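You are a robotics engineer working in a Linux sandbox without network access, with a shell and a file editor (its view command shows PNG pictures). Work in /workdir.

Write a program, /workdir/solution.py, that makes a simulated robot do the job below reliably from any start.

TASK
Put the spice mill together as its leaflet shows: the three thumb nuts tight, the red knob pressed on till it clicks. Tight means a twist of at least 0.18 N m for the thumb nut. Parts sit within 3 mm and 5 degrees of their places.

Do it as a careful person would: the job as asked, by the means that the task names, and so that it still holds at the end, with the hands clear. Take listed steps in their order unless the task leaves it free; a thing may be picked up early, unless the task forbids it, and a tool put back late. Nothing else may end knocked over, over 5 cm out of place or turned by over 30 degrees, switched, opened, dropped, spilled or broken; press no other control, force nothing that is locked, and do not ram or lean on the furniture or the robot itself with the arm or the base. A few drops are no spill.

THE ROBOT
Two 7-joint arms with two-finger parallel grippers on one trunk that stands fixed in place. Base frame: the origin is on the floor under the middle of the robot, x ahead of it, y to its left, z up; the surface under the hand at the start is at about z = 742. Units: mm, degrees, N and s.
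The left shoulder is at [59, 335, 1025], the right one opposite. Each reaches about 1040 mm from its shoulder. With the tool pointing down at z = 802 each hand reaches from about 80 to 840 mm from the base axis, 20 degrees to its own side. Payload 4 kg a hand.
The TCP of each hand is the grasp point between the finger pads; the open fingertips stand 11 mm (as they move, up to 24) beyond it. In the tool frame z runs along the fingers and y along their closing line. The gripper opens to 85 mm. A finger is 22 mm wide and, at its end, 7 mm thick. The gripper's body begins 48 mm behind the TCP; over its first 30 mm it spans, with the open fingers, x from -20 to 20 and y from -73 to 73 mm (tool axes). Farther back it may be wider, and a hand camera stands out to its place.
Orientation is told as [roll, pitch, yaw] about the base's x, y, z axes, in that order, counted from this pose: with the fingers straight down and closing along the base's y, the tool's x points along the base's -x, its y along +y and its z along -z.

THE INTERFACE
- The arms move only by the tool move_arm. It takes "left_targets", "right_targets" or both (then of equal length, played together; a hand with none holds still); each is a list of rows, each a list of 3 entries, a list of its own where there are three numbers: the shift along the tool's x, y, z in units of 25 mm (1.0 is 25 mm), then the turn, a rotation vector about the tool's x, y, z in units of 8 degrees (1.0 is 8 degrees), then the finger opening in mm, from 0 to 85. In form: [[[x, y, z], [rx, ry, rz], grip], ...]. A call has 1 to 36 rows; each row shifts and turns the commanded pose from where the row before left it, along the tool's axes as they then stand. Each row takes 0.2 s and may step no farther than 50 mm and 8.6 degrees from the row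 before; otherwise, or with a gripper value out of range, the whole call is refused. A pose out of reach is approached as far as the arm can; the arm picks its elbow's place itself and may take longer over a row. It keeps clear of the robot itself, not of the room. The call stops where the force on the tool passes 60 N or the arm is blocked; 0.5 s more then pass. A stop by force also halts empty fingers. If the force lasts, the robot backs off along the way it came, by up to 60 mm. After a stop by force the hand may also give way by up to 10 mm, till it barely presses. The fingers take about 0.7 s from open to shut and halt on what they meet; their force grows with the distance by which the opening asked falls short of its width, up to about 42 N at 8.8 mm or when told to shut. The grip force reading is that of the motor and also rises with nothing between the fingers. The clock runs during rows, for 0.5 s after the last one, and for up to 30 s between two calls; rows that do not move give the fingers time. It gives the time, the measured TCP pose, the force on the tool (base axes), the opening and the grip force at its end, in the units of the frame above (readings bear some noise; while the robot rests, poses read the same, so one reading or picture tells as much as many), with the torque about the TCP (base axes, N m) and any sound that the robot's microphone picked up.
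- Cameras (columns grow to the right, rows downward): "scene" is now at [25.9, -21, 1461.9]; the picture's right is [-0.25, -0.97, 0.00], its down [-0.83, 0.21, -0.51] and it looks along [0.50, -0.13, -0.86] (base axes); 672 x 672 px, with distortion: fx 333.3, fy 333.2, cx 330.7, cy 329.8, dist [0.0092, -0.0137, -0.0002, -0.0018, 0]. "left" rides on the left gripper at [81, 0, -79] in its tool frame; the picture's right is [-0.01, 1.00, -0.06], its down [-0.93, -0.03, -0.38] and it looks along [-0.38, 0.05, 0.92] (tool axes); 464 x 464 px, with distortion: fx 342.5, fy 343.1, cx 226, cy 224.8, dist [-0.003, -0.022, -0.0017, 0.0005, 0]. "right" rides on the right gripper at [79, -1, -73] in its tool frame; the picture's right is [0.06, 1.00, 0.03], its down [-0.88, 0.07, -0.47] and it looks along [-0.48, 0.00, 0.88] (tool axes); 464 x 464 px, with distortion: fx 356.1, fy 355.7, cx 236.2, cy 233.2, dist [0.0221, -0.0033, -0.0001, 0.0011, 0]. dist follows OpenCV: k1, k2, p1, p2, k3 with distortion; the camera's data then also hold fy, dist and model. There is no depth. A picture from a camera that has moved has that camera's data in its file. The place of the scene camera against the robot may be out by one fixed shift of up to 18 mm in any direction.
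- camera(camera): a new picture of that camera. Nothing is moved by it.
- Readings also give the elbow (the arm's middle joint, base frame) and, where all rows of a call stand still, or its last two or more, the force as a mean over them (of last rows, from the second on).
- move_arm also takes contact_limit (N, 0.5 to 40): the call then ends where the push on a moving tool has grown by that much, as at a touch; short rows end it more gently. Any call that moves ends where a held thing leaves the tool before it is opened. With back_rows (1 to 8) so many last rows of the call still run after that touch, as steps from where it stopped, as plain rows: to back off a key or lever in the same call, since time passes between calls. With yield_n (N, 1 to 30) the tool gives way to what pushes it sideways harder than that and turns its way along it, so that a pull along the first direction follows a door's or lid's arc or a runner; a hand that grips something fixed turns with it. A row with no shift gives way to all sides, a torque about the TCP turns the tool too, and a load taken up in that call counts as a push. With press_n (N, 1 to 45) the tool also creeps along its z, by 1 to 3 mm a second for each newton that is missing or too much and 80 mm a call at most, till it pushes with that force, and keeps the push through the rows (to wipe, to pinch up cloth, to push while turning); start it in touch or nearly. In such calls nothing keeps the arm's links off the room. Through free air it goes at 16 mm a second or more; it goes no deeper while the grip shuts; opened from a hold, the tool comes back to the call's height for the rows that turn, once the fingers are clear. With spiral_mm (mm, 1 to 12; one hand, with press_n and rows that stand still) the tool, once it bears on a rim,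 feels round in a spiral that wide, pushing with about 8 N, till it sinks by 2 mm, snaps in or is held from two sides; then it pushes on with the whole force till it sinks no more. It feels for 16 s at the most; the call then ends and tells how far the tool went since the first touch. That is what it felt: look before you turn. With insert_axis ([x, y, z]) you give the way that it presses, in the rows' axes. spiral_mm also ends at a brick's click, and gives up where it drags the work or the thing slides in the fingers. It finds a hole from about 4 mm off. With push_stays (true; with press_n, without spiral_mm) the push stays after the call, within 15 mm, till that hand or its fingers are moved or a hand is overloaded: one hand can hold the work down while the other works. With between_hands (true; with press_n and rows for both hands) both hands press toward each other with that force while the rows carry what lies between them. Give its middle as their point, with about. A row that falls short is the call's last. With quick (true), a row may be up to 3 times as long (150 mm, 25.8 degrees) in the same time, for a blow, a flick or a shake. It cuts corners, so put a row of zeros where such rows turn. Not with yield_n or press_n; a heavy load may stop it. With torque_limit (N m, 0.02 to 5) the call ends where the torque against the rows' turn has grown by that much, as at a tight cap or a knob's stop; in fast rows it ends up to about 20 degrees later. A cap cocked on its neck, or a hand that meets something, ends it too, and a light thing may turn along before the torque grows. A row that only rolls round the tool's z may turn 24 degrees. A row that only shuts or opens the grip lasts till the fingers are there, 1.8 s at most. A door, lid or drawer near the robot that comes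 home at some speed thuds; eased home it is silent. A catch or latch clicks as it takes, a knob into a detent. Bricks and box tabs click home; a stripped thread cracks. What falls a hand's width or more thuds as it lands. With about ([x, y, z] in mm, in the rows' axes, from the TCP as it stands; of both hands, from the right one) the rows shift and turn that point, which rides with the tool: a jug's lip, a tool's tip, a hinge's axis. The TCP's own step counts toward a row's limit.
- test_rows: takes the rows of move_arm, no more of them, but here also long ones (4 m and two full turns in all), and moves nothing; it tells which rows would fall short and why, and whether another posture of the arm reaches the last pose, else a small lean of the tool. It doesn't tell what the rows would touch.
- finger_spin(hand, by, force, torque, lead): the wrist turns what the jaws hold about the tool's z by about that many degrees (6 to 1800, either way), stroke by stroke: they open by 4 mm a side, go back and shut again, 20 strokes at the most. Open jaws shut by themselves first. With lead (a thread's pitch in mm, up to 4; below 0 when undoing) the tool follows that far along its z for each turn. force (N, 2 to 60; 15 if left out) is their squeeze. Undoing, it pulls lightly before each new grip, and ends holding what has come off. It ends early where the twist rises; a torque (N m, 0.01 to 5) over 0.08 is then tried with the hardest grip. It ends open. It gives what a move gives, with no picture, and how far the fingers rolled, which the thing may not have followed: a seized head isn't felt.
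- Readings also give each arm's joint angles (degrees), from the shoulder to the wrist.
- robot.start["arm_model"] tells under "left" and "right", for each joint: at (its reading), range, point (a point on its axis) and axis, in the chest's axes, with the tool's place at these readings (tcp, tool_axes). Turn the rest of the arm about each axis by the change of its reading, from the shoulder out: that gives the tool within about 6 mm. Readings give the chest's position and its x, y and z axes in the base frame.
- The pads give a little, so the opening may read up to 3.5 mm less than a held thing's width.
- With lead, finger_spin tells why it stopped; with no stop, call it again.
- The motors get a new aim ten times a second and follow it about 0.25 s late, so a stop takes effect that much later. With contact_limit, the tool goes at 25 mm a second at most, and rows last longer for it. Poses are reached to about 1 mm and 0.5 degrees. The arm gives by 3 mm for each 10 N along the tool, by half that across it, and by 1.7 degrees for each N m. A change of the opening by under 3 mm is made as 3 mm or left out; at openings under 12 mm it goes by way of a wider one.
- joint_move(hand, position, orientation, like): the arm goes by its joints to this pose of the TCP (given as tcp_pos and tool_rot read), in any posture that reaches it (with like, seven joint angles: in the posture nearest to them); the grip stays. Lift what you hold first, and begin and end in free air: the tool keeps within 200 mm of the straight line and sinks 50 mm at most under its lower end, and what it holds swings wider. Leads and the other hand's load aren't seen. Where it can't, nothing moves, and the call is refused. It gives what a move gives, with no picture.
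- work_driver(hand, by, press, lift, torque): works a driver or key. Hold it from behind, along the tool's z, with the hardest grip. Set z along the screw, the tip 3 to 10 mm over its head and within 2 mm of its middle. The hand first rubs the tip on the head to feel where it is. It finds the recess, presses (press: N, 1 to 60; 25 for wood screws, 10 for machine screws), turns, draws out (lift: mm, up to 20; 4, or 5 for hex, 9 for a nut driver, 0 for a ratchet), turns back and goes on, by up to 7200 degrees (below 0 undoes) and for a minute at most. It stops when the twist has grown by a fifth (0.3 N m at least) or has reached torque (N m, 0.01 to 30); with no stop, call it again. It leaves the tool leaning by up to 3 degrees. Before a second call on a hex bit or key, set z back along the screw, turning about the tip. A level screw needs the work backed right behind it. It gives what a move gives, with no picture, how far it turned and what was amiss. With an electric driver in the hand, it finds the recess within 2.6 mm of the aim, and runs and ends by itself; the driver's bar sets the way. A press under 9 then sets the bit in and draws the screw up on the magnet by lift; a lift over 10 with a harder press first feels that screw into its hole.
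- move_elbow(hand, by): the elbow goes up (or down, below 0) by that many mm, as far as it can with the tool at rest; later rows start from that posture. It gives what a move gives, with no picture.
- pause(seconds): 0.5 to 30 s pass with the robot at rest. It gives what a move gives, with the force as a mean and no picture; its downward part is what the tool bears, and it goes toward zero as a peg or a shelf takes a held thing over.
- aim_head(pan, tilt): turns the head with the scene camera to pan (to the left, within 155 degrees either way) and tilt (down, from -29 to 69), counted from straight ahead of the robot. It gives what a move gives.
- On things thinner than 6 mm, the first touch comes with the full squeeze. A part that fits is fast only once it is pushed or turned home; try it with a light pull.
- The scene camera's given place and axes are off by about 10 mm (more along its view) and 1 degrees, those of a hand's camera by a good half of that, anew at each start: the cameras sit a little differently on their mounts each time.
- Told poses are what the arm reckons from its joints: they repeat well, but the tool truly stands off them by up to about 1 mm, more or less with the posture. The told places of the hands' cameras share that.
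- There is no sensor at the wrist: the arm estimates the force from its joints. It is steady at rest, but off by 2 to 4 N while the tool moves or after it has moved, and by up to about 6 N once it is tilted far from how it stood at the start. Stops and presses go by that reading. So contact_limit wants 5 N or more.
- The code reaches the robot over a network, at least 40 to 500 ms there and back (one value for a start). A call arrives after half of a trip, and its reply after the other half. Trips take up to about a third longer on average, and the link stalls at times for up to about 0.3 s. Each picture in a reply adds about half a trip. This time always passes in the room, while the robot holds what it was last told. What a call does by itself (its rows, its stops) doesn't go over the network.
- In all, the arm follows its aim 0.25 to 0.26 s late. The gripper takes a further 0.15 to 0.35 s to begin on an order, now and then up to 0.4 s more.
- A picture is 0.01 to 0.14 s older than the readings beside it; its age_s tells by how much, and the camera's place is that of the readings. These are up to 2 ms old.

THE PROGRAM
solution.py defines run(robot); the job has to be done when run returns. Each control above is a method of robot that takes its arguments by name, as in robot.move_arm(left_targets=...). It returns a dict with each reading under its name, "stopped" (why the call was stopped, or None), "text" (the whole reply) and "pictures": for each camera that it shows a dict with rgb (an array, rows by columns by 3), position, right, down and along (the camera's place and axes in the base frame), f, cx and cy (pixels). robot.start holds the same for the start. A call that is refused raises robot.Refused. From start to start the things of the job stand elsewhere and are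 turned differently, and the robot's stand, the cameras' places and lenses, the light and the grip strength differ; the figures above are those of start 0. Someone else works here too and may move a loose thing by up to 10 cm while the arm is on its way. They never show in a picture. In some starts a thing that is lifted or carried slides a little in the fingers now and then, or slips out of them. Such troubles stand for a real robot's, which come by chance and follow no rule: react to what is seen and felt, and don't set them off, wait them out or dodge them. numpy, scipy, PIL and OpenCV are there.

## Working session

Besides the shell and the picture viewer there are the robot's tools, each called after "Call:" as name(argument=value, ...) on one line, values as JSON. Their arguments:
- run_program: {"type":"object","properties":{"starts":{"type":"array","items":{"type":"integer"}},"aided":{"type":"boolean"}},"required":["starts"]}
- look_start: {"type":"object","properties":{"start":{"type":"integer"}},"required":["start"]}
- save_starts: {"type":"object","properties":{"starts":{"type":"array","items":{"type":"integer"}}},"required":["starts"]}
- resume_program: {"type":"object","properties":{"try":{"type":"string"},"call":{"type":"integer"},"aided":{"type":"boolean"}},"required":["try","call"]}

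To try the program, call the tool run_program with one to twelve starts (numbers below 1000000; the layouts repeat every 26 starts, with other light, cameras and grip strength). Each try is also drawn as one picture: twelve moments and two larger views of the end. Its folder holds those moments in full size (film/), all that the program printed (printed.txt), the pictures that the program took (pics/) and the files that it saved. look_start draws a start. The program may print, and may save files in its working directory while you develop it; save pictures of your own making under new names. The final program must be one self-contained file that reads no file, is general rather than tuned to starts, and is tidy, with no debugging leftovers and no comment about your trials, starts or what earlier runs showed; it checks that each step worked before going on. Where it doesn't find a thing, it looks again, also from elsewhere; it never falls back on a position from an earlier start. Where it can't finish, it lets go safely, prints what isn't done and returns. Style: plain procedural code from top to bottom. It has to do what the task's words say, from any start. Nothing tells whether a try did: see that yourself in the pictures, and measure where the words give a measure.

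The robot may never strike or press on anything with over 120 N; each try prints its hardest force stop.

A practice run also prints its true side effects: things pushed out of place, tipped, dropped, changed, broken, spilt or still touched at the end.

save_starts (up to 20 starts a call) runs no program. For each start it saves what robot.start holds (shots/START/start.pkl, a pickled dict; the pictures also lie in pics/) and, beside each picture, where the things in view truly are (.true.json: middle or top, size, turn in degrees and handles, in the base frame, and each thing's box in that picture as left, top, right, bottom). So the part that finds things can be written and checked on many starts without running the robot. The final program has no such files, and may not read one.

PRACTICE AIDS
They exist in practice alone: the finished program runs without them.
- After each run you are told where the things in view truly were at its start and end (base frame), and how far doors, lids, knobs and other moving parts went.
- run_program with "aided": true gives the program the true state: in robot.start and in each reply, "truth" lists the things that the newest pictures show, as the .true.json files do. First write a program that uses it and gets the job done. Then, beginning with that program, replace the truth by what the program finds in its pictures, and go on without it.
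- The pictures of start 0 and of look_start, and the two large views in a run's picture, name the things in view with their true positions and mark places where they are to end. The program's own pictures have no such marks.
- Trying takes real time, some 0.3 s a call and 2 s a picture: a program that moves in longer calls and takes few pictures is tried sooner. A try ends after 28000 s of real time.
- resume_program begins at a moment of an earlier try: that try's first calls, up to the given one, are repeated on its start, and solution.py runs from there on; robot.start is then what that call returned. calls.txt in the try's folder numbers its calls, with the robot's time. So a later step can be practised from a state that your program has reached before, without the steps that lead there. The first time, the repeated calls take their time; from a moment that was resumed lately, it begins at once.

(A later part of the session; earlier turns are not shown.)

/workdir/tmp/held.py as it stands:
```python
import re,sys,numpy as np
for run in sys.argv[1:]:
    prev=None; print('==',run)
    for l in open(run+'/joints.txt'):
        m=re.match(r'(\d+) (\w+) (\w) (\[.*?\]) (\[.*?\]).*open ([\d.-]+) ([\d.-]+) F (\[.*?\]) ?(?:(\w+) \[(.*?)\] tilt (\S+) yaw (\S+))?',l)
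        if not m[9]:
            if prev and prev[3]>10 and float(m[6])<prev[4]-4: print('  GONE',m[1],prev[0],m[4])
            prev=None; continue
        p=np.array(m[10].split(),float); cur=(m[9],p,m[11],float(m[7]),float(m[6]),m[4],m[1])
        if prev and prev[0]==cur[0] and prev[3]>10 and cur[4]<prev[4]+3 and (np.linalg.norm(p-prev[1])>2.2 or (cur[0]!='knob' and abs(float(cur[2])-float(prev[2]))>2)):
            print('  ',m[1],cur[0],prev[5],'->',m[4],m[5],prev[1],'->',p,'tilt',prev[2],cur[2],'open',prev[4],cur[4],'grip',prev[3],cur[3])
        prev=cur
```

```bash
cd /workdir && cut -c1-230 runs/026_start5/log.txt | grep -v "checkpoint" | head -230
```

```text
  35   68    > move_elbow {'hand': 'left', 'by': 22.786330061630224}  [-0.6, 0.8, 0.3]
  43   83    > move_elbow {'hand': 'right', 'by': 15.023381806270663}  [1.7, 1.9, -4.8]
  46   88    > move_elbow {'hand': 'right', 'by': 13.699130288336164}  [-1.6, 2.1, -3.9]
  49   93    > move_elbow {'hand': 'right', 'by': 13.507627171482}  [-0.1, 1.4, -3.6]
  52  108    > move_elbow {'hand': 'right', 'by': 13.011684993198514}  [-0.3, 0.9, -3.8]
  59  123    > move_elbow {'hand': 'right', 'by': 26.905074320126687}  [-0.3, 0.0, -3.8]
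  69  149    > move_elbow {'hand': 'left', 'by': 27.714085048472953}  [-0.1, 1.4, -0.7]
  70  150 DONE take_stock
  72  170   fit 1 grasp ring 0.70 [ 0.31 -0.04  0.16] [ 0.   -0.   -0.01] true [ 0.2 -0.4 -0.3] tilt 0
  75  174   fit 2 grasp ring 0.68 [ 0.02 -0.04 -0.22] [ 0.  0. -0.] true [ 0.2 -0.4 -0. ] tilt 0
  81  184   fit 3 measure_hold ring 0.53 [ 0.22  0.31 -0.02] [-0.    0.01 -0.  ] true [-0.2 -0.6 -0.2] tilt 0
  83  188   fit 4 measure_hold ring 0.58 [ 0.02  0.04 -0.  ] [-0.01  0.02 -0.  ] true [-0.   0.3  0.4] tilt 0
  89  206   fit 5 grasp body 0.52 [-0.1  -0.19  0.02] [0. 0. 0.] true [ 0.8 -1.2  0.1] tilt 0
  92  211   fit 6 grasp body 0.52 [-0.02 -0.07  0.01] [ 0.    0.   -0.04] true [ 0.8 -1.2  0.1] tilt 0
 105  240    > move_elbow {'hand': 'right', 'by': 10.651855547719833}  [0.3, 1.9, -3.0]
 108  244    > move_elbow {'hand': 'right', 'by': 13.593010316124492}  [0.3, 1.0, -3.1]
 109  245   fit 7 slide_body body 0.52 [0.15 0.02 0.06] [ 0.  -0.   0.6] true [ 0.5 -0.1  0.8] tilt 0
 109  245 DONE make_room
 111  253   fit 8 grasp drawer 0.51 [ 0.23  0.48 -0.3 ] [0.   0.   0.39] true [-0.1 -0.  -0.2] tilt 0
 114  257   fit 9 grasp drawer 0.52 [ 0.11  0.06 -0.18] [-0.   0.  -0.1] true [-0.3 -0.1 -0. ] tilt 0
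 119  266   fit 10 measure_hold drawer 0.46 [ 0.51 -0.1   0.04] [-0.01 -0.12  0.07] true [-0.2  0.4  0.9] tilt 0
 123  278   fit 11 measure_hold drawer 0.42 [-0.34  0.04 -0.01] [-0.03 -0.03  0.18] true [ 1.1 -1.6  0.9] tilt 1
 123  278   fit 12 measure body 0.53 [0.2  0.54 0.26] [0.   0.   0.26] true [ 0.3 -0.6  0.6] tilt 0
 134  299 DONE start_drawer
 136  301   fit 13 measure body 0.47 [0.55 0.26 0.27] [ 0.    0.   -0.18] true [-0.3 -0.9  0.3] tilt 0
 139  307    > move_arm {'contact_limit': 6.0} stopped in row 28 (right hand): touch [-0.1, -0.1, -3.0]
 140  314    > move_arm {'contact_limit': 6.0} stopped in row 5 (right hand): touch [0.4, 0.1, -3.8]
 141  318 drawer short 1.0
 143  321 DONE shut_drawer
 145  328    > move_elbow {'hand': 'right', 'by': 39.63324565568473}  [0.4, -0.4, -3.5]
 146  330   fit 14 grasp ring 0.60 [-0.32 -0.21 -0.1 ] [-0.   -0.    0.01] true [ 1.3 -0.6 -1.1] tilt 0
 149  334   fit 15 grasp ring 0.60 [ 0.09 -0.08 -0.36] [ 0. -0.  0.] true [ 1.2 -0.5 -0.7] tilt 0
 153  341   fit 16 measure_hold ring 0.49 [ 0.16 -0.28 -0.03] [ 0.01 -0.    0.  ] true [ 1.  -0.2 -0.1] tilt 0
 158  352   fit 17 measure_hold ring 0.30 [-0.    0.06 -0.01] [ 0. -0. -0.] true [ 0.5 -0.6 -0.4] tilt 0
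 158  352   fit 18 measure body 0.48 [-0.35 -0.17  0.22] [0.   0.   0.03] true [ 0.1 -0.7  0.1] tilt 0
 167  369    > move_arm {'press_n': 8, 'spiral_mm': 3, 'insert_axis': [-0.4676898306720652, 0.0005133767619588206, 0.8838925040581772]} the right tool went since the first touch: [-1.9, -2.1, -2.2] | stopped in row 3 (right hand):
 171  380   fit 19 gap_under ring 0.22 [-0.06 -0.14  0.64] [ 0. -0.  0.] true [-1.3 -2.1 -9.8] tilt 0
 171  380 gap ring 10.34 0.22
 171  380 DONE stack ring
 173  386    > move_elbow {'hand': 'right', 'by': 35.003968767072365}  [-0.7, 1.4, -2.9]
 174  388   fit 20 grasp cone 0.58 [ 0.23  0.26 -0.04] [-0.  0.  0.] true [ 0.2 -1.1 -0.4] tilt 0
 177  393   fit 21 grasp cone 0.51 [ 0.09  0.06 -0.18] [-0.  0.  0.] true [ 0.1 -1.2 -0.2] tilt 0
 181  400   fit 22 measure_hold cone 0.50 [-0.12 -0.53 -0.  ] [ 0.01  0.02 -0.  ] true [-0.3 -1.1  0.1] tilt 0
 183  407    > move_elbow {'hand': 'right', 'by': 31.090680412676875}  [-2.7, -0.9, -4.2]
 187  413   fit 23 measure_hold cone 0.43 [-0.16  0.   -0.  ] [ 0.01  0.   -0.  ] true [ 0.2 -1.  -0.2] tilt 0
 187  413   fit 24 measure body 0.41 [-1.51 -1.   -1.16] [-0.    0.   -0.36] true [ 0.6 -1.7  1.3] tilt 0
 192  418    > move_arm {'contact_limit': 6.0} stopped in row 9 (right hand): touch [-1.2, 0.0, -3.9]
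 198  443   fit 25 gap_under cone 0.44 [ 0.14 -0.35  0.11] [ 0. -0.  0.] true [-0.  -1.  -0.4] tilt 0
 198  443 gap cone 2.01 0.44
 198  443 DONE stack cone
 201  455   fit 26 grasp sleeve 0.72 [-0.08  0.02 -0.01] [0. 0. 0.] true [ 0.  -0.7 -0.5] tilt 0
 204  459   fit 27 grasp sleeve 0.69 [-0.   -0.19 -0.17] [ 0. -0.  0.] true [ 0.  -0.5 -0.4] tilt 0
 211  470   fit 28 measure_hold sleeve 0.50 [-0.14 -0.12 -0.01] [ 0.01  0.03 -0.  ] true [ 0.5 -0.3 -0.6] tilt 0
 213  477    > move_elbow {'hand': 'left', 'by': 24.376775713805728}  [0.6, 1.4, 0.1]
 217  483   fit 29 measure_hold sleeve 0.37 [-0.01  0.06 -0.01] [ 0. -0.  0.] true [ 0.1  0.4 -0.3] tilt 0
 217  483   fit 30 measure body 0.57 [-0.25 -1.15  0.53] [-0.    0.    0.01] true [ 0.8 -0.6  0.7] tilt 0
 229  503   fit 31 gap_under sleeve 0.41 [0.24 0.26 0.63] [-0.  0. -0.] true [ 0.1 -0.6  1.6] tilt 0
 229  503 gap sleeve -1.07 0.41
 229  503 DONE stack sleeve
 231  507   fit 32 grasp hopper 0.71 [-0.06  0.04  0.06] [ 0.   -0.   -0.12] true [-0.3 -0.7 -0.2] tilt 0
 234  511   fit 33 grasp hopper 0.69 [ 0.06 -0.04 -0.09] [ 0.   -0.   -0.03] true [-0.4 -0.6 -0.1] tilt 0
 242  523   fit 34 measure_hold hopper 0.65 [0.18 0.51 0.02] [ 0.03 -0.01  0.03] true [ 0.7 -0.1 -0.1] tilt 0
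 247  533   fit 35 measure_hold hopper 0.63 [ 0.08  0.16 -0.03] [-0.02  0.08  0.04] true [ 0.5 -0.5  0.3] tilt 0
 247  533   fit 36 measure body 0.54 [0.42 0.51 0.36] [0.   0.   0.21] true [ 0.4 -1.1  0.4] tilt 0
 253  548   fit 37 gap_under hopper 0.63 [-0.03  0.27  0.45] [0.   0.   0.24] true [-0.   0.  -0.9] tilt 0
 253  548 gap hopper 0.85 0.63
 253  548 DONE stack hopper
 255  554    > move_elbow {'hand': 'left', 'by': 17.2025985933617}  [-0.8, 0.5, -0.1]
 257  560   fit 38 grasp nut 0.66 [ 0.05  0.46 -0.02] [0. 0. 0.] true [ 0.4 -0.7 -0.2] tilt 0
 260  565   fit 39 grasp nut 0.68 [-0.06  0.24 -0.32] [-0.  0.  0.] true [ 0.5 -1.   0.1] tilt 0
 267  576   fit 40 measure_hold nut 0.66 [-0.46 -0.39  0.01] [-0.  0.  0.] true [ 0.4 -1.   0.9] tilt 0
 272  585   fit 41 measure_hold nut 0.68 [ 0.07 -0.14  0.  ] [-0.01  0.01 -0.  ] true [ 1.6 -1.   0.5] tilt 0
 272  585   fit 42 measure body 0.31 [-0.46  0.06 -0.34] [ 0.    0.   -0.33] true [ 0.9 -1.1  0.7] tilt 0
 281  594    > move_arm {'contact_limit': 6.0} stopped in row 8 (right hand): touch [-0.7, 0.8, -2.6]
 282  597    > move_arm {'contact_limit': 6.0} stopped in row 5 (right hand): touch [-1.5, 0.4, -2.3]
 286  606 DONE set_nut -67.0
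 288  608   fit 43 measure body 0.30 [-0.31 -0.51 -0.88] [0.   0.   0.01] true [ 1.2 -0.6  1.6] tilt 0
 289  611   fit 44 gap_under nut 0.69 [ 0.06  0.06 -0.59] [-0.  0. -0.] true [ 1.  -0.5  1.1] tilt 0
 289  611 nut gap 7.91 0.69
 298  651   fit 45 gap_under nut 0.66 [-0.04  0.18  0.47] [-0.  0. -0.] true [ 1.1 -0.6 -0.1] tilt 0
 298  651 nut gap 7.17 0.66
 303  685   fit 46 gap_under nut 0.67 [-0.02  0.15  0.04] [-0.  0. -0.] true [ 1.1 -0.6 -0.5] tilt 0
 303  685 nut gap 5.54 0.67
 308  719   fit 47 gap_under nut 0.60 [0.02 0.22 0.28] [-0.  0. -0.] true [ 1.1 -0.7 -0.3] tilt 0
 308  719 nut gap 4.28 0.6
 315  755   fit 48 gap_under nut 0.66 [-0.16  0.21  0.46] [-0.  0. -0.] true [ 1.3 -0.7 -0.3] tilt 0
 315  755 nut gap 2.36 0.66
 323  793   fit 49 gap_under nut 0.63 [-0.13  0.19 -0.11] [-0.  0. -0.] true [ 1.2 -0.7  0.2] tilt 0
 323  793 nut gap 1.79 0.63
 328  818   fit 50 gap_under nut 0.66 [-0.07  0.23  0.21] [-0.  0. -0.] true [ 0.2 -0.7  0.2] tilt 0
 328  818 nut gap 1.81 0.66
 340  851   fit 51 gap_under nut 0.64 [-0.04  0.2  -0.03] [-0.  0. -0.] true [ 1.1 -0.7  0.2] tilt 0
 340  851 nut gap 1.87 0.64
 346  880    > finger_spin {'hand': 'right', 'by': 70, 'force': 60, 'torque': 0.3, 'lead': 1.0} fingers rolled: 1.0 | strokes: 2 | stopped: the twist at the wrist rose to the torque asked for [-0.3, 0.8, -3.7]
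 348  895    > finger_spin {'hand': 'right', 'by': 45, 'force': 60, 'torque': 0.4, 'lead': 1.0} fingers rolled: 45.0 | strokes: 1 [-1.2, -0.6, -3.3]
 350  905    > finger_spin {'hand': 'right', 'by': 45, 'force': 60, 'torque': 0.3, 'lead': 1.0} fingers rolled: 45.0 | strokes: 2 [0.9, 0.0, -3.0]
 352  924    > finger_spin {'hand': 'right', 'by': 70, 'force': 60, 'torque': 0.295, 'lead': 1.0} fingers rolled: 17.0 | strokes: 2 | stopped: the twist at the wrist rose to the torque asked for [1.7, 0.8, -2.9]
 354  939    > finger_spin {'hand': 'right', 'by': 45, 'force': 60, 'torque': 0.4, 'lead': 1.0} fingers rolled: 45.0 | strokes: 2 [-1.3, 1.7, -4.1]
 356  957    > finger_spin {'hand': 'right', 'by': 45, 'force': 60, 'torque': 0.295, 'lead': 1.0} fingers rolled: 45.0 | strokes: 2 [-1.0, -1.0, -2.5]
 358  976    > finger_spin {'hand': 'right', 'by': 70, 'force': 60, 'torque': 0.289, 'lead': 1.0} fingers rolled: 70.0 | strokes: 2 [1.0, -0.3, -4.4]
 360  996    > finger_spin {'hand': 'right', 'by': 70, 'force': 60, 'torque': 0.284, 'lead': 1.0} fingers rolled: 70.0 | strokes: 2 [-0.7, -1.6, -4.2]
 362 1007    > finger_spin {'hand': 'right', 'by': 70, 'force': 60, 'torque': 0.279, 'lead': 1.0} fingers rolled: 70.0 | strokes: 2 [-0.1, 2.4, -3.3]
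 364 1028    > finger_spin {'hand': 'right', 'by': 70, 'force': 60, 'torque': 0.273, 'lead': 1.0} fingers rolled: 70.0 | strokes: 2 [1.2, 0.0, -2.8]
 366 1039    > finger_spin {'hand': 'right', 'by': 70, 'force': 60, 'torque': 0.268, 'lead': 1.0} fingers rolled: 22.0 | strokes: 2 | stopped: the twist at the wrist rose to the torque asked for [-1.1, -0.7, -3.5]
 368 1054    > finger_spin {'hand': 'right', 'by': 45, 'force': 60, 'torque': 0.4, 'lead': 1.0} fingers rolled: 45.0 | strokes: 2 [0.4, 1.3, -2.8]
 370 1072    > finger_spin {'hand': 'right', 'by': 45, 'force': 60, 'torque': 0.268, 'lead': 1.0} fingers rolled: 2.0 | strokes: 2 | stopped: the twist at the wrist rose to the torque asked for [-1.1, 1.1, -3.5]
 372 1088   fit 52 gap_under nut 0.64 [-0.25  0.2   0.07] [-0.  0. -0.] true [ 0.3 -0.7  0.1] tilt 0
 372 1088 end gap 1.97 0.64
 373 1091 DONE tighten -67.0
 375 1098   fit 53 grasp nut 0.70 [ 0.36  0.05 -0.05] [ 0. -0.  0.] true [ 0.4 -0.3 -0.2] tilt 0
 378 1102   fit 54 grasp nut 0.71 [0.23 0.14 0.09] [0. 0. 0.] true [ 0.1 -0.5 -0.3] tilt 0
 386 1114   fit 55 measure_hold nut 0.75 [-0.54  0.51  0.01] [ 0.01 -0.   -0.  ] true [-0.9 -0.7  0.4] tilt 0
 391 1125   fit 56 measure_hold nut 0.68 [ 0.04 -0.12  0.02] [-0.01  0.01 -0.  ] true [ 0.8 -0.5 -0.4] tilt 0
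 391 1125   fit 57 measure body 0.49 [-0.56  0.3   0.68] [ 0.    0.   -0.03] true [ 0.7 -0.9  0.9] tilt 0
 397 1132    > move_arm {'contact_limit': 6.0} stopped in row 6 (right hand): touch [0.7, -0.7, -4.3]
 398 1134    > move_arm {'contact_limit': 6.0} stopped in row 6 (right hand): touch [0.6, -0.6, -4.1]
 399 1136    > move_arm {'press_n': 8, 'spiral_mm': 3, 'insert_axis': [0.006981260297961548, -0.001745285833477174, 0.9999741076557981]} the right tool went since the first touch: [0.4, 0.5, -1.4] | stopped in row 3 (right hand): 
 400 1152    > move_arm {'contact_limit': 6.0} stopped in row 5 (right hand): touch [1.0, -0.5, -2.1]
 404 1160 DONE set_nut 67.0
 406 1162   fit 58 measure body 0.48 [-0.64  0.31  0.16] [0.   0.   0.11] true [ 1.4 -0.2  0.7] tilt 0
 407 1165   fit 59 gap_under nut 0.68 [-0.01  0.09 -0.74] [-0.  0. -0.] true [1.6 0.2 0.3] tilt 0
 407 1165 nut gap 8.36 0.68
 414 1203   fit 60 gap_under nut 0.63 [0.07 0.14 0.23] [-0.  0. -0.] true [ 1.5 -0.8  0. ] tilt 0
 414 1203 nut gap 6.63 0.63
 420 1239   fit 61 gap_under nut 0.64 [0.01 0.17 0.32] [-0.  0. -0.] true [ 1.6 -0.9 -0.6] tilt 0
 420 1239 nut gap 5.22 0.64
 425 1273   fit 62 gap_under nut 0.61 [-0.05  0.18  0.19] [-0.  0. -0.] true [ 0.6 -0.9  0.4] tilt 0
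 425 1273 nut gap 3.29 0.61
 432 1308   fit 63 gap_under nut 0.60 [0.07 0.22 0.38] [-0.  0. -0.] true [ 0.5 -0.9 -0. ] tilt 0
 432 1308 nut gap 1.68 0.6
 436 1331   fit 64 gap_under nut 0.57 [-0.12  0.24  0.15] [-0.  0. -0.] true [ 0.7 -0.9  0.2] tilt 0
 436 1331 nut gap 1.45 0.57
 439 1345   fit 65 gap_under nut 0.60 [-0.01  0.27  0.35] [-0.  0. -0.] true [ 0.6 -1.   0.3] tilt 0
 439 1345 nut gap 1.35 0.6
 443 1361   fit 66 gap_under nut 0.59 [-0.22  0.28  0.05] [-0.  0. -0.] true [ 0.8 -1.  -0. ] tilt 0
 443 1361 nut gap 1.65 0.59
 449 1382    > finger_spin {'hand': 'right', 'by': 70, 'force': 60, 'torque': 0.3, 'lead': 1.0} fingers rolled: 70.0 | strokes: 2 [0.3, 0.3, -2.1]
 451 1393    > finger_spin {'hand': 'right', 'by': 70, 'force': 60, 'torque': 0.295, 'lead': 1.0} fingers rolled: 70.0 | strokes: 2 [-1.6, -0.8, -3.7]
 453 1405    > finger_spin {'hand': 'right', 'by': 70, 'force': 60, 'torque': 0.289, 'lead': 1.0} fingers rolled: 70.0 | strokes: 2 [-1.2, 1.0, -2.1]
 455 1417    > finger_spin {'hand': 'right', 'by': 70, 'force': 60, 'torque': 0.284, 'lead': 1.0} fingers rolled: 70.0 | strokes: 2 [-0.6, -1.4, -4.9]
 457 1437    > finger_spin {'hand': 'right', 'by': 70, 'force': 60, 'torque': 0.279, 'lead': 1.0} fingers rolled: 70.0 | strokes: 2 [-1.0, -0.9, -3.0]
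 459 1449    > finger_spin {'hand': 'right', 'by': 70, 'force': 60, 'torque': 0.273, 'lead': 1.0} fingers rolled: 70.0 | strokes: 2 [-1.4, 1.7, -3.4]
 461 1460    > finger_spin {'hand': 'right', 'by': 70, 'force': 60, 'torque': 0.268, 'lead': 1.0} fingers rolled: 23.0 | strokes: 2 | stopped: the twist at the wrist rose to the torque asked for [0.8, 0.0, -2.4]
 463 1476    > finger_spin {'hand': 'right', 'by': 45, 'force': 60, 'torque': 0.4, 'lead': 1.0} fingers rolled: 45.0 | strokes: 1 [-0.6, 0.6, -1.8]
 465 1485    > finger_spin {'hand': 'right', 'by': 45, 'force': 60, 'torque': 0.268, 'lead': 1.0} fingers rolled: 1.0 | strokes: 2 | stopped: the twist at the wrist rose to the torque asked for [-0.1, -1.1, -3.3]
 467 1501   fit 67 gap_under nut 0.53 [-0.23  0.25  0.15] [-0.  0. -0.] true [ 0.8 -1.   0.2] tilt 0
 467 1501 end gap 1.45 0.53
 468 1503 DONE tighten 67.0
 471 1514   fit 68 grasp cover 0.75 [-0.15 -0.14 -0.04] [0. 0. 0.] true [ 0.4 -0.7 -0.1] tilt 0
 474 1518   fit 69 grasp cover 0.70 [ 0.03  0.05 -0.13] [ 0.  0. -0.] true [ 0.3 -0.8  0.1] tilt 0
 479 1527   fit 70 measure_hold cover 0.64 [ 0.05 -0.01 -0.02] [0.01 0.03 0.  ] true [ 0.7 -0.3 -0.6] tilt 0
 484 1538   fit 71 measure_hold cover 0.57 [-0.01  0.02 -0.02] [ 0.01  0.03 -0.  ] true [-0.1 -0.9 -0.8] tilt 0
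 484 1538   fit 72 measure body 0.61 [0.64 0.43 0.39] [0.   0.   0.01] true [-0.3 -0.7  0.3] tilt 0
 496 1556   fit 73 gap_under cover 0.61 [0.34 0.32 0.48] [ 0.  0. -0.] true [-0.1 -0.8 -0.5] tilt 0
 496 1556 gap cover 0.28 0.61
 496 1556 DONE stack cover
 498 1562    > move_elbow {'hand': 'left', 'by': 16.84875902599947}  [0.3, 0.3, 1.0]
 500 1568   fit 74 grasp crank 0.64 [-0.04 -0.17  0.12] [-0.   -0.    0.22] true [ 1.  -0.7 -0.6] tilt 0
 503 1572   fit 75 grasp crank 0.62 [-0.02  0.02  0.19] [-0.   -0.    0.11] true [ 1.  -0.7 -0.8] tilt 0
 508 1581   fit 76 measure_hold crank 0.51 [0.09 0.04 0.01] [-0.01 -0.01  0.2 ] true [ 1.  -0.3 -0.9] tilt 0
 513 1592   fit 77 measure_hold crank 0.53 [-0.19 -0.3  -0.01] [ 0.01 -0.01 -0.33] true [ 1.6 -0.4  0. ] tilt 0
 513 1592   fit 78 measure body 0.74 [-0.7  -0.27 -0.45] [0.   0.   0.05] true [ 0.4 -0.4  0.8] tilt 0
 521 1607   fit 79 gap_under crank 0.41 [ 0.01 -0.15 -0.87] [ 0.   -0.    0.05] true [ 0.7  0.4 -4.2] tilt 10
 521 1607 gap crank -0.47 0.41
 521 1607 DONE stack crank
 524 1617   fit 80 grasp nut 0.66 [ 0.1  -0.15  0.01] [ 0.  0. -0.] true [ 0.5 -0.2 -0.4] tilt 0
 527 1621   fit 81 grasp nut 0.72 [-0.06 -0.1   0.07] [0. 0. 0.] true [ 0.6 -0.1 -0.5] tilt 0
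 539 1638   fit 82 measure_hold nut 0.69 [ 0.01 -0.22 -0.02] [-0.   -0.01  0.  ] true [ 0.1 -0.2 -0.4] tilt 0
 544 1649   fit 83 measure_hold nut 0.67 [-0.03 -0.01 -0.02] [-0.01  0.   -0.  ] true [-0.5 -0.6  0. ] tilt 0
 544 1649   fit 84 measure body 0.73 [ 0.92 -0.1   0.59] [ 0.    0.   -0.08] true [-0.5 -0.3  0.2] tilt 0
 553 1659    > move_arm {'contact_limit': 6.0} stopped in row 12 (left hand): touch [-0.8, 0.4, 1.5]
 554 1662    > move_arm {'contact_limit': 6.0} stopped in row 7 (left hand): touch [-0.7, 0.1, 1.0]
 558 1671 DONE set_nut 0
 561 1682   fit 85 measure body 0.60 [-0.27  0.1  -0.16] [ 0.   -0.    0.08] true [-0.2 -0.4  0.4] tilt 0
 562 1685   fit 86 gap_under nut 0.61 [ 0.01  0.09 -0.04] [ 0.  0. -0.] true [ 0.3 -0.4 -0.6] tilt 0
 562 1685 nut gap 8.46 0.61
 572 1735   fit 87 gap_under nut 0.67 [-0.03  0.24 -0.22] [-0. -0.  0.] true [ 0.3 -0.5 -0.7] tilt 0
 572 1735 nut gap 5.58 0.67
 579 1781   fit 88 gap_under nut 0.66 [0.01 0.29 0.  ] [-0. -0.  0.] true [ 0.3 -0.6 -0.2] tilt 0
 579 1781 nut gap 3.1 0.66
 586 1822   fit 89 gap_under nut 0.67 [-0.07  0.12 -0.13] [-0. -0.  0.] true [ 0.4 -0.4 -0.6] tilt 0
 586 1822 nut gap 1.47 0.67
 590 1835   fit 90 gap_under nut 0.66 [-0.07  0.29 -0.2 ] [-0. -0.  0.] true [ 0.4 -0.6 -0.5] tilt 0
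 590 1835 nut gap 1.4 0.66
 598 1854   fit 91 gap_under nut 0.67 [-0.01  0.33 -0.17] [-0. -0.  0.] true [ 0.3 -0.6 -0.5] tilt 0
 598 1854 nut gap 1.43 0.67
 603 1869   fit 92 gap_under nut 0.66 [-0.09  0.29 -0.28] [-0. -0.  0.] true [ 0.4 -0.6 -0.4] tilt 0
 603 1869 nut gap 1.32 0.66
 606 1873    > finger_spin {'hand': 'right', 'by': 116, 'force': 60, 'torque': 0.3, 'lead': 1.0} fingers rolled: 116.0 | strokes: 4 [-0.9, -0.1, -1.9]
 608 1906    > finger_spin {'hand': 'right', 'by': 116, 'force': 60, 'torque': 0.295, 'lead': 1.0} fingers rolled: 32.0 | strokes: 2 | stopped: the twist at the wrist rose to the torque asked for [-0.4, 0.8, -2.5]
 610 1922    > finger_spin {'hand': 'right', 'by': 45, 'force': 60, 'torque': 0.4, 'lead': 1.0} fingers rolled: 45.0 | strokes: 1 [-1.8, -0.6, -2.8]
 612 1932    > finger_spin {'hand': 'right', 'by': 45, 'force': 60, 'torque': 0.295, 'lead': 1.0} fingers rolled: 1.0 | strokes: 2 | stopped: the twist at the wrist rose to the torque asked for [0.1, 1.4, -2.1]
 614 1946   fit 93 gap_under nut 0.60 [-0.07  0.32 -0.19] [-0. -0.  0.] true [ 0.4 -0.6 -0.2] tilt 0
 614 1946 end gap 1.11 0.6
 615 1949 DONE tighten 0
 618 1968   fit 94 grasp knob 0.71 [ 0.08 -0.08 -0.09] [ 0.   -0.   -0.84] true [ 0.9 -0.3 -0.5] tilt 81
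 621 1973   fit 95 grasp knob 0.73 [-0.14 -0.1  -0.4 ] [ 0.  -0.  -0.1] true [ 1.1 -0.2 -0.1] tilt 81
 629 1985   fit 96 measure_hold knob 0.56 [-0.17  0.21  0.01] [ 0.01 -0.01  0.07] true [ 1.4  0.5 -0.4] tilt 81
 631 1992    > move_elbow {'hand': 'left', 'by': 100.9101588365827}  [-0.4, -0.5, 1.7]
 632 1995   fit 97 measure_hold knob 0.52 [-0.   -0.01  0.01] [-0.01  0.01  0.02] true [ 0.2 -0.4 -0.1] tilt 26
 637 2010    > move_elbow {'hand': 'left', 'by': 122.20066922208002}  [0.0, -0.9, 0.5]
 638 2013   fit 98 grasp knob 0.22 [ 0.07  0.44 -0.  ] [-0.    0.   -0.73] true [-0.9  0.8 -3.2] tilt 0
 638 2013 PRINT Setback: the knob is no longer where it was
 648 2034    > move_elbow {'hand': 'left', 'by': 39.0475819300018}  [0.3, 0.0, 0.0]
 649 2036   fit 99 grasp knob 0.53 [-0.21  0.   -0.02] [ 0. -0.  0.] true [0.2 0.  0.1] tilt 0
 652 2041   fit 100 grasp knob 0.59 [ 0.1   0.07 -0.03] [ 0. -0.  0.] true [ 0.1 -0.   0.1] tilt 0
 656 2048   fit 101 measure_hold knob 0.57 [0.32 0.49 0.02] [ 0.02 -0.01  0.  ] true [0.5 0.  0.4] tilt 0
 661 2058   fit 102 measure_hold knob 0.55 [0.06 0.1  0.01] [0.02 0.   0.  ] true [0.  0.2 0.3] tilt 0
 661 2058   fit 103 measure crank 0.37 [ 1.04 -0.79  0.32] [-0.   -0.   -1.81] true [0.  0.  0.6] tilt 0
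 664 2064    > move_arm {'press_n': 17} heard: snap [-4.4, 6.0, 15.7]
 664 2066 knob left 1.22
 666 2070 DONE set_knob
 666 2070 DONE click_knob
 669 2080   fit 104 measure body 0.63 [0.12 0.18 0.2 ] [-0.    0.   -0.08] true [-0.3 -0.6  0.2] tilt 0
 670 2082   fit 105 gap_under nut 0.63 [-0.01  0.02  0.65] [ 0.  0. -0.] true [ 0.2 -0.5 -1.3] tilt 0
 670 2082 nut gap 1.95 0.63
 678 2108   fit 106 gap_under nut 0.67 [-0.07  0.11 -0.15] [ 0. -0.  0.] true [ 0.3 -0.6 -0.4] tilt 0
 678 2108 nut gap 1.15 0.67
 688 2120    > finger_spin {'hand': 'right', 'by': 116, 'force': 60, 'torque': 0.3, 'lead': 1.0} fingers rolled: 116.0 | strokes: 4 [-1.5, 1.3, -1.0]
 690 2154    > finger_spin {'hand': 'right', 'by': 116, 'force': 60, 'torque': 0.295, 'lead': 1.0} fingers rolled: 2.0 | strokes: 2 | stopped: the twist at the wrist rose to the torque asked for [-0.5, 0.5, -3.4]
 692 2169    > finger_spin {'hand': 'right', 'by': 45, 'force': 60, 'torque': 0.4, 'lead': 1.0} fingers rolled: 45.0 | strokes: 1 [0.7, 2.1, -3.3]
 694 2178    > finger_spin {'hand': 'right', 'by': 45, 'force': 60, 'torque': 0.295, 'lead': 1.0} fingers rolled: 1.0 | strokes: 2 | stopped: the twist at the wrist rose to the torque asked for [0.8, 0.6, -3.0]
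 696 2193   fit 107 gap_under nut 0.66 [-0.06  0.11 -0.21] [-0. -0.  0.] true [ 0.2 -0.6 -0.4] tilt 0
 696 2193 end gap 1.09 0.66
 697 2195 DONE tighten 0
 697 2195 PRINT The mill is put together: the three nuts are tight and the knob has clicked.
 701 2204 END mill drawer [  0.5 -14.   24.3] 0.0 0
 701 2204 END brass hopper [ 0.5 -0.4 88.7] -180.0 0
 701 2204 END hopper cover [  0.5  -0.4 120. ] 148.0 0
 701 2204 END crank [ 38.6  -1.5 142.4] -3.0 0
```

```bash
cd /workdir && ls runs/026_start5 | head -40; ls runs/026_start5/film | head -20; grep -n "drawer short" -B8 runs/026_start0/log.txt | cut -c1-250 | head -40; 
```

```text
calls.txt
cp_01.pkl
cp_02.pkl
cp_03.pkl
cp_04.pkl
cp_05.pkl
cp_06.pkl
cp_07.pkl
cp_08.pkl
cp_09.pkl
cp_10.pkl
cp_11.pkl
cp_12.pkl
cp_13.pkl
cp_14.pkl
cp_15.pkl
cp_16.pkl
cp_17.pkl
cp_18.pkl
cp_19.pkl
f001_grasp_ring.jpg
f002_grasp_ring.jpg
f003_measure_hold_ring.jpg
f004_measure_hold_ring.jpg
f005_grasp_body.jpg
f006_grasp_body.jpg
f007_slide_body_body.jpg
f008_grasp_drawer.jpg
f009_grasp_drawer.jpg
f010_measure_hold_drawer.jpg
f011_measure_hold_drawer.jpg
f012_measure_body.jpg
f013_measure_body.jpg
f014_grasp_ring.jpg
f015_grasp_ring.jpg
f016_measure_hold_ring.jpg
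f017_measure_hold_ring.jpg
f018_measure_body.jpg
f019_gap_under_ring.jpg
f020_grasp_cone.jpg
00_0s.png
01_49s.png
02_108s.png
03_188s.png
04_307s.png
05_487s.png
06_810s.png
07_1025s.png
08_1290s.png
09_1595s.png
10_1973s.png
11_2205s.png
25- 134  243    > move_elbow {'hand': 'left', 'by': 22.196501055568206}  [-1.3, 0.3, 0.1]
26- 137  248   fit 13 measure_hold drawer 0.38 [ 0.18 -0.12 -0.12] [-0.02  0.06 -0.23] true [-1.3 -0.5  0.7] tilt 0
27- 137  248   fit 14 measure body 0.56 [0.95 0.62 0.33] [ 0.   -0.   -0.05] true [-0.5 -0.5  0.8] tilt 0
28- 147  263 checkpoint 03
29- 147  263 DONE start_drawer
30- 149  269   fit 15 measure body 0.49 [-1.08 -0.74  0.06] [-0.   -0.    0.01] true [0.5 0.3 0.7] tilt 0
31- 152  275    > move_arm {'contact_limit': 6.0} stopped in row 15 (left hand): touch [0.5, 0.8, -0.9]
32- 153  279    > move_arm {'contact_limit': 6.0} stopped in row 5 (left hand): touch [0.1, 1.0, 0.1]
33: 153  280 drawer short 28.29
34- 155  283 PRINT Setback: the drawer sticks
35- 159  289   fit 16 measure body 0.53 [-0.11  0.08  0.15] [-0.   -0.    0.11] true [0.6 0.2 0.6] tilt 0
36- 162  295    > move_arm {'contact_limit': 6.0} stopped in row 15 (left hand): touch [-1.7, 1.1, -0.4]
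37- 163  298    > move_arm {'contact_limit': 6.0} stopped in row 7 (left hand): touch [-4.2, 1.3, 1.9]
38- 164  300    > move_arm {'contact_limit': 6.0} stopped in row 6 (left hand): touch [-1.4, -0.2, 1.0]
39- 165  302    > move_arm {'contact_limit': 6.0} stopped in row 4 (left hand): touch [-2.6, 2.0, 0.6]
40- 166  303    > move_arm {'contact_limit': 6.0} stopped in row 2 (left hand): touch [-3.1, 0.5, 1.3]
41: 166  304 drawer short 25.84
42- 168  306 PRINT Setback: the drawer sticks
43- 172  313   fit 17 measure body 0.54 [0.5  0.31 0.1 ] [-0.   -0.   -0.04] true [ 0.2 -0.1  0.5] tilt 0
44- 175  319    > move_arm {'contact_limit': 6.0} stopped in row 13 (left hand): touch [-1.5, 1.0, 0.5]
45- 176  322    > move_arm {'contact_limit': 6.0} stopped in row 6 (left hand): touch [-1.1, 0.3, 0.5]
46: 176  324 drawer short 27.34
47- 178  326 PRINT Setback: the drawer sticks
48- 182  333   fit 18 measure body 0.54 [ 0.04 -0.16 -0.06] [-0.   -0.    0.02] true [0.1 0.  0.5] tilt 0
49- 185  339    > move_arm {'contact_limit': 6.0} stopped in row 14 (left hand): touch [-1.0, 1.6, 0.8]
50- 186  342    > move_arm {'contact_limit': 6.0} stopped in row 8 (left hand): touch [-0.9, 0.8, 1.3]
51- 187  345    > move_arm {'contact_limit': 6.0} stopped in row 4 (left hand): touch [-0.5, 1.4, 1.3]
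52: 187  346 drawer short 26.38
53- 189  348 PRINT Setback: the drawer sticks
54- 193  355   fit 19 measure body 0.55 [0.42 0.16 0.04] [-0.   -0.   -0.03] true [ 0.7 -0.1  0.5] tilt 0
55- 196  361    > move_arm {'contact_limit': 6.0} stopped in row 18 (left hand): touch [-2.9, -0.3, 1.4]
56- 197  365    > move_arm {'contact_limit': 6.0} stopped in row 6 (left hand): touch [-0.5, -0.4, 0.7]
57- 198  367    > move_arm {'contact_limit': 6.0} stopped in row 6 (left hand): touch [-4.9, 0.5, 2.9]
58: 198  368 drawer short 21.14
59- 200  371 PRINT Setback: the drawer sticks
60- 204  377   fit 20 measure body 0.47 [ 1.6   0.08 -0.28] [ 0.   -0.   -0.22] true [ 1.1 -0.2  0.8] tilt 0
61- 207  383    > move_arm {'contact_limit': 6.0} stopped in row 17 (left hand): touch [-0.1, 0.4, 0.2]
62- 208  387    > move_arm {'contact_limit': 6.0} stopped in row 4 (left hand): touch [-0.9, 1.4, 0.7]
63- 209  388    > move_arm {'contact_limit': 6.0} stopped in row 3 (left hand): touch [0.2, 0.5, 0.3]
64: 209  389 drawer short 25.06
```

```bash
cd /workdir && for s in 0 1 10; do echo == $s; grep -n "left the tool" -B3 -A6 runs/026_start$s/log.txt | grep -v "checkpoint\|move_elbow" | cut -c1-220; done | head -120
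```

```text
== 0
== 1
65- 212  418   fit 32 grasp hopper 0.77 [ 0.26 -0.38  0.04] [-0.   -0.    0.06] true [0.6 1.5 1.7] tilt 0
66- 215  421   fit 33 grasp hopper 0.74 [ 0.04 -0.01  0.13] [-0.   -0.   -0.03] true [0.6 1.5 1.6] tilt 0
67- 219  428   fit 34 measure_hold hopper 0.65 [ 0.15 -0.11 -0.01] [-0.   -0.13 -0.01] true [-0.1  1.4  1.3] tilt 0
68: 220  428    > move_arm {} stopped in row 12 (right hand): the held thing left the tool; the commanded pose is now the measured one [-0.5, -0.9, 0.1]
69: 220  431 PRINT Setback: the right hand did not get where it should: stopped in row 12 (right hand): the held thing left the tool; the commanded pose is now the measured one
71- 232  458   fit 35 grasp hopper 0.75 [ 0.16  0.45 -0.06] [-0.    0.    0.01] true [ 0.5 -0.4  0.9] tilt 0
72- 235  461   fit 36 grasp hopper 0.70 [ 0.11  0.06 -0.01] [-0.    0.   -0.02] true [ 0.4 -0.4  0.9] tilt 0
73- 240  468   fit 37 measure_hold hopper 0.60 [-0.25  0.21  0.03] [ 0.05  0.07 -0.09] true [-0.1 -0.5  0.6] tilt 0
74- 245  476   fit 38 measure_hold hopper 0.61 [-0.03  0.03  0.02] [0.01 0.03 0.03] true [ 0.4 -0.4  0.9] tilt 0
75- 245  476   fit 39 measure body 0.53 [-0.34  0.36  0.99] [-0.    0.    0.06] true [0.1 0.1 1.6] tilt 0
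--
140- 405 1135   fit 60 grasp nut 0.64 [-0.08  0.27 -0.04] [0. 0. 0.] true [-1.5 -1.1  1.1] tilt 0
141- 408 1139   fit 61 grasp nut 0.68 [0.01 0.15 0.14] [0. 0. 0.] true [-1.5 -1.2  0.9] tilt 0
142- 412 1145   fit 62 measure_hold nut 0.64 [0.12 0.25 0.02] [ 0.   -0.01  0.  ] true [-1.6 -0.8  1.1] tilt 0
143: 413 1145    > move_arm {} stopped in row 13 (left hand): the held thing left the tool; the commanded pose is now the measured one [-0.7, -0.3, 0.6]
144: 413 1148 PRINT Setback: the left hand did not get where it should: stopped in row 13 (left hand): the held thing left the tool; the commanded pose is now the measured one
147- 425 1168   fit 63 grasp nut 0.74 [ 0.17 -0.37 -0.  ] [ 0.  0. -0.] true [ 0.3 -1.3  1.3] tilt 0
148- 428 1172   fit 64 grasp nut 0.70 [0.27 0.23 0.21] [0. 0. 0.] true [ 0.1 -1.5  1.1] tilt 0
149: 433 1178    > move_arm {} stopped in row 6 (left hand): the held thing left the tool; the commanded pose is now the measured one [-0.6, 0.5, -0.8]
150- 433 1180 PRINT Setback: the nut is not in the fingers
151- 445 1210   fit 65 grasp nut 0.60 [ 0.33 -0.6  -0.06] [-0.  0.  0.] true [-0.1  0.2  1.9] tilt 180
152- 448 1214   fit 66 grasp nut 0.63 [ 0.02  0.23 -0.74] [0. 0. 0.] true [-0.1  0.   2.6] tilt 180
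153- 452 1220   fit 67 measure_hold nut 0.59 [ 0.27 -0.42 -0.03] [-0.01 -0.   -0.  ] true [-0.1  0.3  3.2] tilt 180
154- 457 1229   fit 68 measure_hold nut 0.38 [-0.14 -0.01 -0.03] [-0.   -0.02 -0.  ] true [-0.3 -0.3  2.3] tilt 180
155- 457 1229   fit 69 measure body 0.52 [-0.52  0.13  0.53] [ 0.   -0.   -0.11] true [ 0.8 -0.1  1.1] tilt 0
--
211- 588 1612   fit 87 grasp nut 0.67 [ 0.75  0.33 -0.02] [-0.  0.  0.] true [0.3 0.5 1.4] tilt 0
212- 591 1616   fit 88 grasp nut 0.69 [-0.06 -0.14 -0.25] [-0.  0.  0.] true [0.4 0.6 1.6] tilt 0
213- 596 1623   fit 89 measure_hold nut 0.56 [-0.02  0.25 -0.01] [ 0. -0.  0.] true [0.8 1.4 1.6] tilt 0
214: 597 1623    > move_arm {} stopped in row 6 (right hand): the held thing left the tool; the commanded pose is now the measured one [-1.1, -1.1, 1.0]
215: 597 1625 PRINT Setback: the right hand did not get where it should: stopped in row 6 (right hand): the held thing left the tool; the commanded pose is now the measured one
218- 609 1643   fit 90 grasp nut 0.67 [-0.    0.22  0.  ] [ 0.  0. -0.] true [0.6 0.8 1.3] tilt 0
219- 612 1647   fit 91 grasp nut 0.67 [-0.14  0.06 -0.07] [0. 0. 0.] true [0.7 0.7 1.4] tilt 0
220- 623 1659   fit 92 measure_hold nut 0.62 [ 0.22 -0.19 -0.01] [ 0.   -0.01  0.  ] true [0.3 0.8 1.9] tilt 0
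== 10
186- 524 1401   fit 86 grasp nut 0.74 [-0.02  0.08 -0.02] [0. 0. 0.] true [-0.2 -0.4  0.8] tilt 0
187- 527 1405   fit 87 grasp nut 0.79 [-0.05  0.    0.15] [ 0.  0. -0.] true [-0.1 -0.4  0.7] tilt 0
188: 531 1410    > move_arm {} stopped in row 6 (right hand): the held thing left the tool; the commanded pose is now the measured one [-1.0, -1.0, -1.5]
189- 531 1412 PRINT Setback: the nut is not in the fingers
```

```bash
cd /workdir && python3 tmp/held.py runs/026_* | cut -c1-220; ls runs/026_start1 | grep -v "^f\|^cp"; cat runs/026_start1/printed.txt
```

```text
== runs/026_start0
   79 cover [461 -15 806] -> [443 114 800] [  0   0 180] [ 0.  -0.9 24.5] -> [ 0.3  0.1 27.4] tilt 0 1 open 25.9 25.9 grip 41.9 42.1
== runs/026_start1
   160 ring [578 102 829] -> [573 102 826] [  0  28 169] [-0.6 -0.4 20.8] -> [-0.8 -0.6 21.2] tilt 1 5 open 36.3 36.3 grip 29.1 28.8
   220 hopper [711 -96 821] -> [619  18 879] [   0   28 -105] [-6.6 -1.  27.8] -> [-61.6  11.5  97.2] tilt 0 0 open 54.0 42.0 grip 29.5 0.0
   413 nut [495 -89 795] -> [558   7 828] [  0   0 106] [ 1.5  0.2 19.7] -> [11.4 11.  83.1] tilt 0 0 open 23.1 12.0 grip 28.8 0.1
   433 nut [551  -5 765] -> [551  -5 796] [  0   0 105] [ 1.6  0.1 19.8] -> [-26.   15.4  49.7] tilt 0 175 open 23.7 12.0 grip 29.3 0.1
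   597 nut [ 758 -159  797] -> [ 687 -122  794] [   0   13 -142] [ 0.5 -1.4 22.7] -> [14.6 38.1 53.5] tilt 0 0 open 23.1 12.0 grip 28.9 0.0
== runs/026_start10
   494 cover [ 541 -117  930] -> [ 541 -118  899] [  0  10 109] [-0.8  0.3 25.9] -> [-1.1  0.6 26.1] tilt 0 3 open 27.2 27.2 grip 31.2 31.1
   531 nut [ 468 -300  769] -> [ 467 -300  799] [ 0  0 90] [ 0.5  0.5 21.2] -> [ 5.2 14.8 45.4] tilt 0 90 open 25.3 12.8 grip 30.7 0.1
== runs/026_start12
== runs/026_start3
== runs/026_start5
   167 ring [ 536 -115  846] -> [ 534 -118  843] [  0  28 -96] [-2.3  0.4 21.4] -> [-1.9  0.2 21.8] tilt 1 6 open 40.9 40.9 grip 23.3 22.6
== runs/026_start6
   157 drawer [350 274 795] -> [ 568 -142  953] [   0   12 -180] [15.1 -0.  16.3] -> [14.7 -0.  17.5] tilt 0 3 open 59.6 59.6 grip 24.3 23.7
== runs/026_start7
   143 drawer [614 152 769] -> [437 -89 786] [ -3 -10  36] [-14.5   0.9  17. ] -> [-12.8  -0.2  16.5] tilt 0 3 open 56.9 56.3 grip 32.4 33.0
   144 drawer [437 -89 786] -> [ 425 -104  786] [  0 -12  21] [-12.8  -0.2  16.5] -> [-13.9  -0.6  16.1] tilt 3 0 open 56.3 56.3 grip 33.0 33.4
   164 drawer [ 425 -104  790] -> [602  90 939] [   0  -12 -103] [-14.2  -1.2  15.6] -> [-15.4   0.2  17. ] tilt 0 0 open 56.3 56.3 grip 33.2 32.9
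calls.txt
joints.txt
log.txt
pics
printed.txt
solution.py
Setback: the right hand did not get where it should: stopped in row 12 (right hand): the held thing left the tool; the commanded pose is now the measured one
Setback: the left hand did not get where it should: stopped in row 13 (left hand): the held thing left the tool; the commanded pose is now the measured one
Setback: the nut is not in the fingers
Setback: the right hand did not get where it should: stopped in row 6 (right hand): the held thing left the tool; the commanded pose is now the measured one
The mill is put together: the three nuts are tight and the knob has clicked.
```

```bash
cd /workdir && for s in 0 3 5 6 7 10 12; do echo == $s; cut -c1-150 runs/026_start$s/printed.txt | uniq -c; done; grep -n "not in the fingers" -B6 runs/026_start0/log.txt runs/026_start10/log.txt | cut -c1-200
```

```text
== 0
      1 Setback: the drawer is not in the fingers
      7 Setback: the drawer sticks
      1 Stopped at shutting the drawer: it went wrong too often. Not done: shutting the drawer, fitting the ring, fitting the cone, fitting the sleeve, fittin
== 3
      7 Setback: the drawer sticks
      1 Stopped at shutting the drawer: it went wrong too often. Not done: shutting the drawer, fitting the ring, fitting the cone, fitting the sleeve, fittin
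== 5
      1 Setback: the knob is no longer where it was
      1 The mill is put together: the three nuts are tight and the knob has clicked.
== 6
      1 Setback: the body is not where it should be
      7 Setback: the drawer sticks
      1 Stopped at shutting the drawer: it went wrong too often. Not done: shutting the drawer, fitting the ring, fitting the cone, fitting the sleeve, fittin
== 7
      1 Setback: the drawer does not go in
      7 Setback: the drawer sticks
      1 Stopped at shutting the drawer: it went wrong too often. Not done: shutting the drawer, fitting the ring, fitting the cone, fitting the sleeve, fittin
== 10
      1 Setback: the cover is not in the fingers
      1 Setback: the nut is not in the fingers
      6 Setback: the right hand did not get where it should: out of reach
      1 Stopped at putting the top nut on: it went wrong too often. Not done: putting the top nut on, tightening the top nut, putting the knob on, pressing th
== 12
      7 Setback: the drawer sticks
      1 Stopped at shutting the drawer: it went wrong too often. Not done: shutting the drawer, fitting the ring, fitting the cone, fitting the sleeve, fittin
runs/026_start0/log.txt-15-  90  176   fit 6 grasp body 0.49 [ 0.04 -0.04 -0.04] [-0.   -0.   -0.03] true [-0.  -0.1  0.6] tilt 0
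runs/026_start0/log.txt-16- 105  197   fit 7 slide_body body 0.51 [-0.1   0.01  0.98] [-0.   -0.   -0.15] true [0.4 0.1 1.1] tilt 0
runs/026_start0/log.txt-17- 105  197 checkpoint 02
runs/026_start0/log.txt-18- 105  197 DONE make_room
runs/026_start0/log.txt-19- 107  202   fit 8 grasp drawer 0.57 [ 0.05  0.54 -0.11] [-0.   -0.    0.35] true [-0.3 -0.7  0.4] tilt 0
runs/026_start0/log.txt-20- 110  204   fit 9 grasp drawer 0.27 [ 0.05  0.15 -0.18] [-0.    0.    0.12] true [-37.3 -76.9   0.5] tilt 0
runs/026_start0/log.txt:21: 112  209 PRINT Setback: the drawer is not in the fingers
--
runs/026_start10/log.txt-13-  75  156   fit 1 grasp drawer 0.55 [-0.05  0.11  0.23] [-0.   -0.    0.08] true [ 0.5 -0.6  0.9] tilt 0
runs/026_start10/log.txt-14-  78  160   fit 2 grasp drawer 0.55 [ 0.1  -0.03  0.38] [-0.   -0.    0.05] true [ 0.4 -0.6  0.5] tilt 0
runs/026_start10/log.txt-15-  86  170   fit 3 measure_hold drawer 0.41 [-0.13 -0.34 -0.05] [-0.01 -0.02  0.01] true [ 0.3 -0.5  1.1] tilt 0
runs/026_start10/log.txt-16-  88  173   fit 4 measure_hold drawer 0.46 [-0.07  0.02 -0.05] [0.01 0.03 0.01] true [-0.   0.1  0.6] tilt 0
runs/026_start10/log.txt-17-  94  189   fit 5 grasp cover 0.65 [ 0.07 -0.35 -0.03] [-0.  0.  0.] true [0.2 0.4 0.9] tilt 0
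runs/026_start10/log.txt-18-  97  193   fit 6 grasp cover 0.34 [-0.04  0.   -0.07] [-0.  0.  0.] true [24.2 55.4  1. ] tilt 0
runs/026_start10/log.txt:19:  99  198 PRINT Setback: the cover is not in the fingers
--
runs/026_start10/log.txt-183- 521 1392 checkpoint 14
runs/026_start10/log.txt-184- 521 1392 DONE stack crank
runs/026_start10/log.txt-185- 523 1400    > move_elbow {'hand': 'right', 'by': 16.39129528979106}  [0.0, 0.0, -0.6]
runs/026_start10/log.txt-186- 524 1401   fit 86 grasp nut 0.74 [-0.02  0.08 -0.02] [0. 0. 0.] true [-0.2 -0.4  0.8] tilt 0
runs/026_start10/log.txt-187- 527 1405   fit 87 grasp nut 0.79 [-0.05  0.    0.15] [ 0.  0. -0.] true [-0.1 -0.4  0.7] tilt 0
runs/026_start10/log.txt-188- 531 1410    > move_arm {} stopped in row 6 (right hand): the held thing left the tool; the commanded pose is now the measured one [-1.0, -1.0, -1.5]
runs/026_start10/log.txt:189: 531 1412 PRINT Setback: the nut is not in the fingers
```

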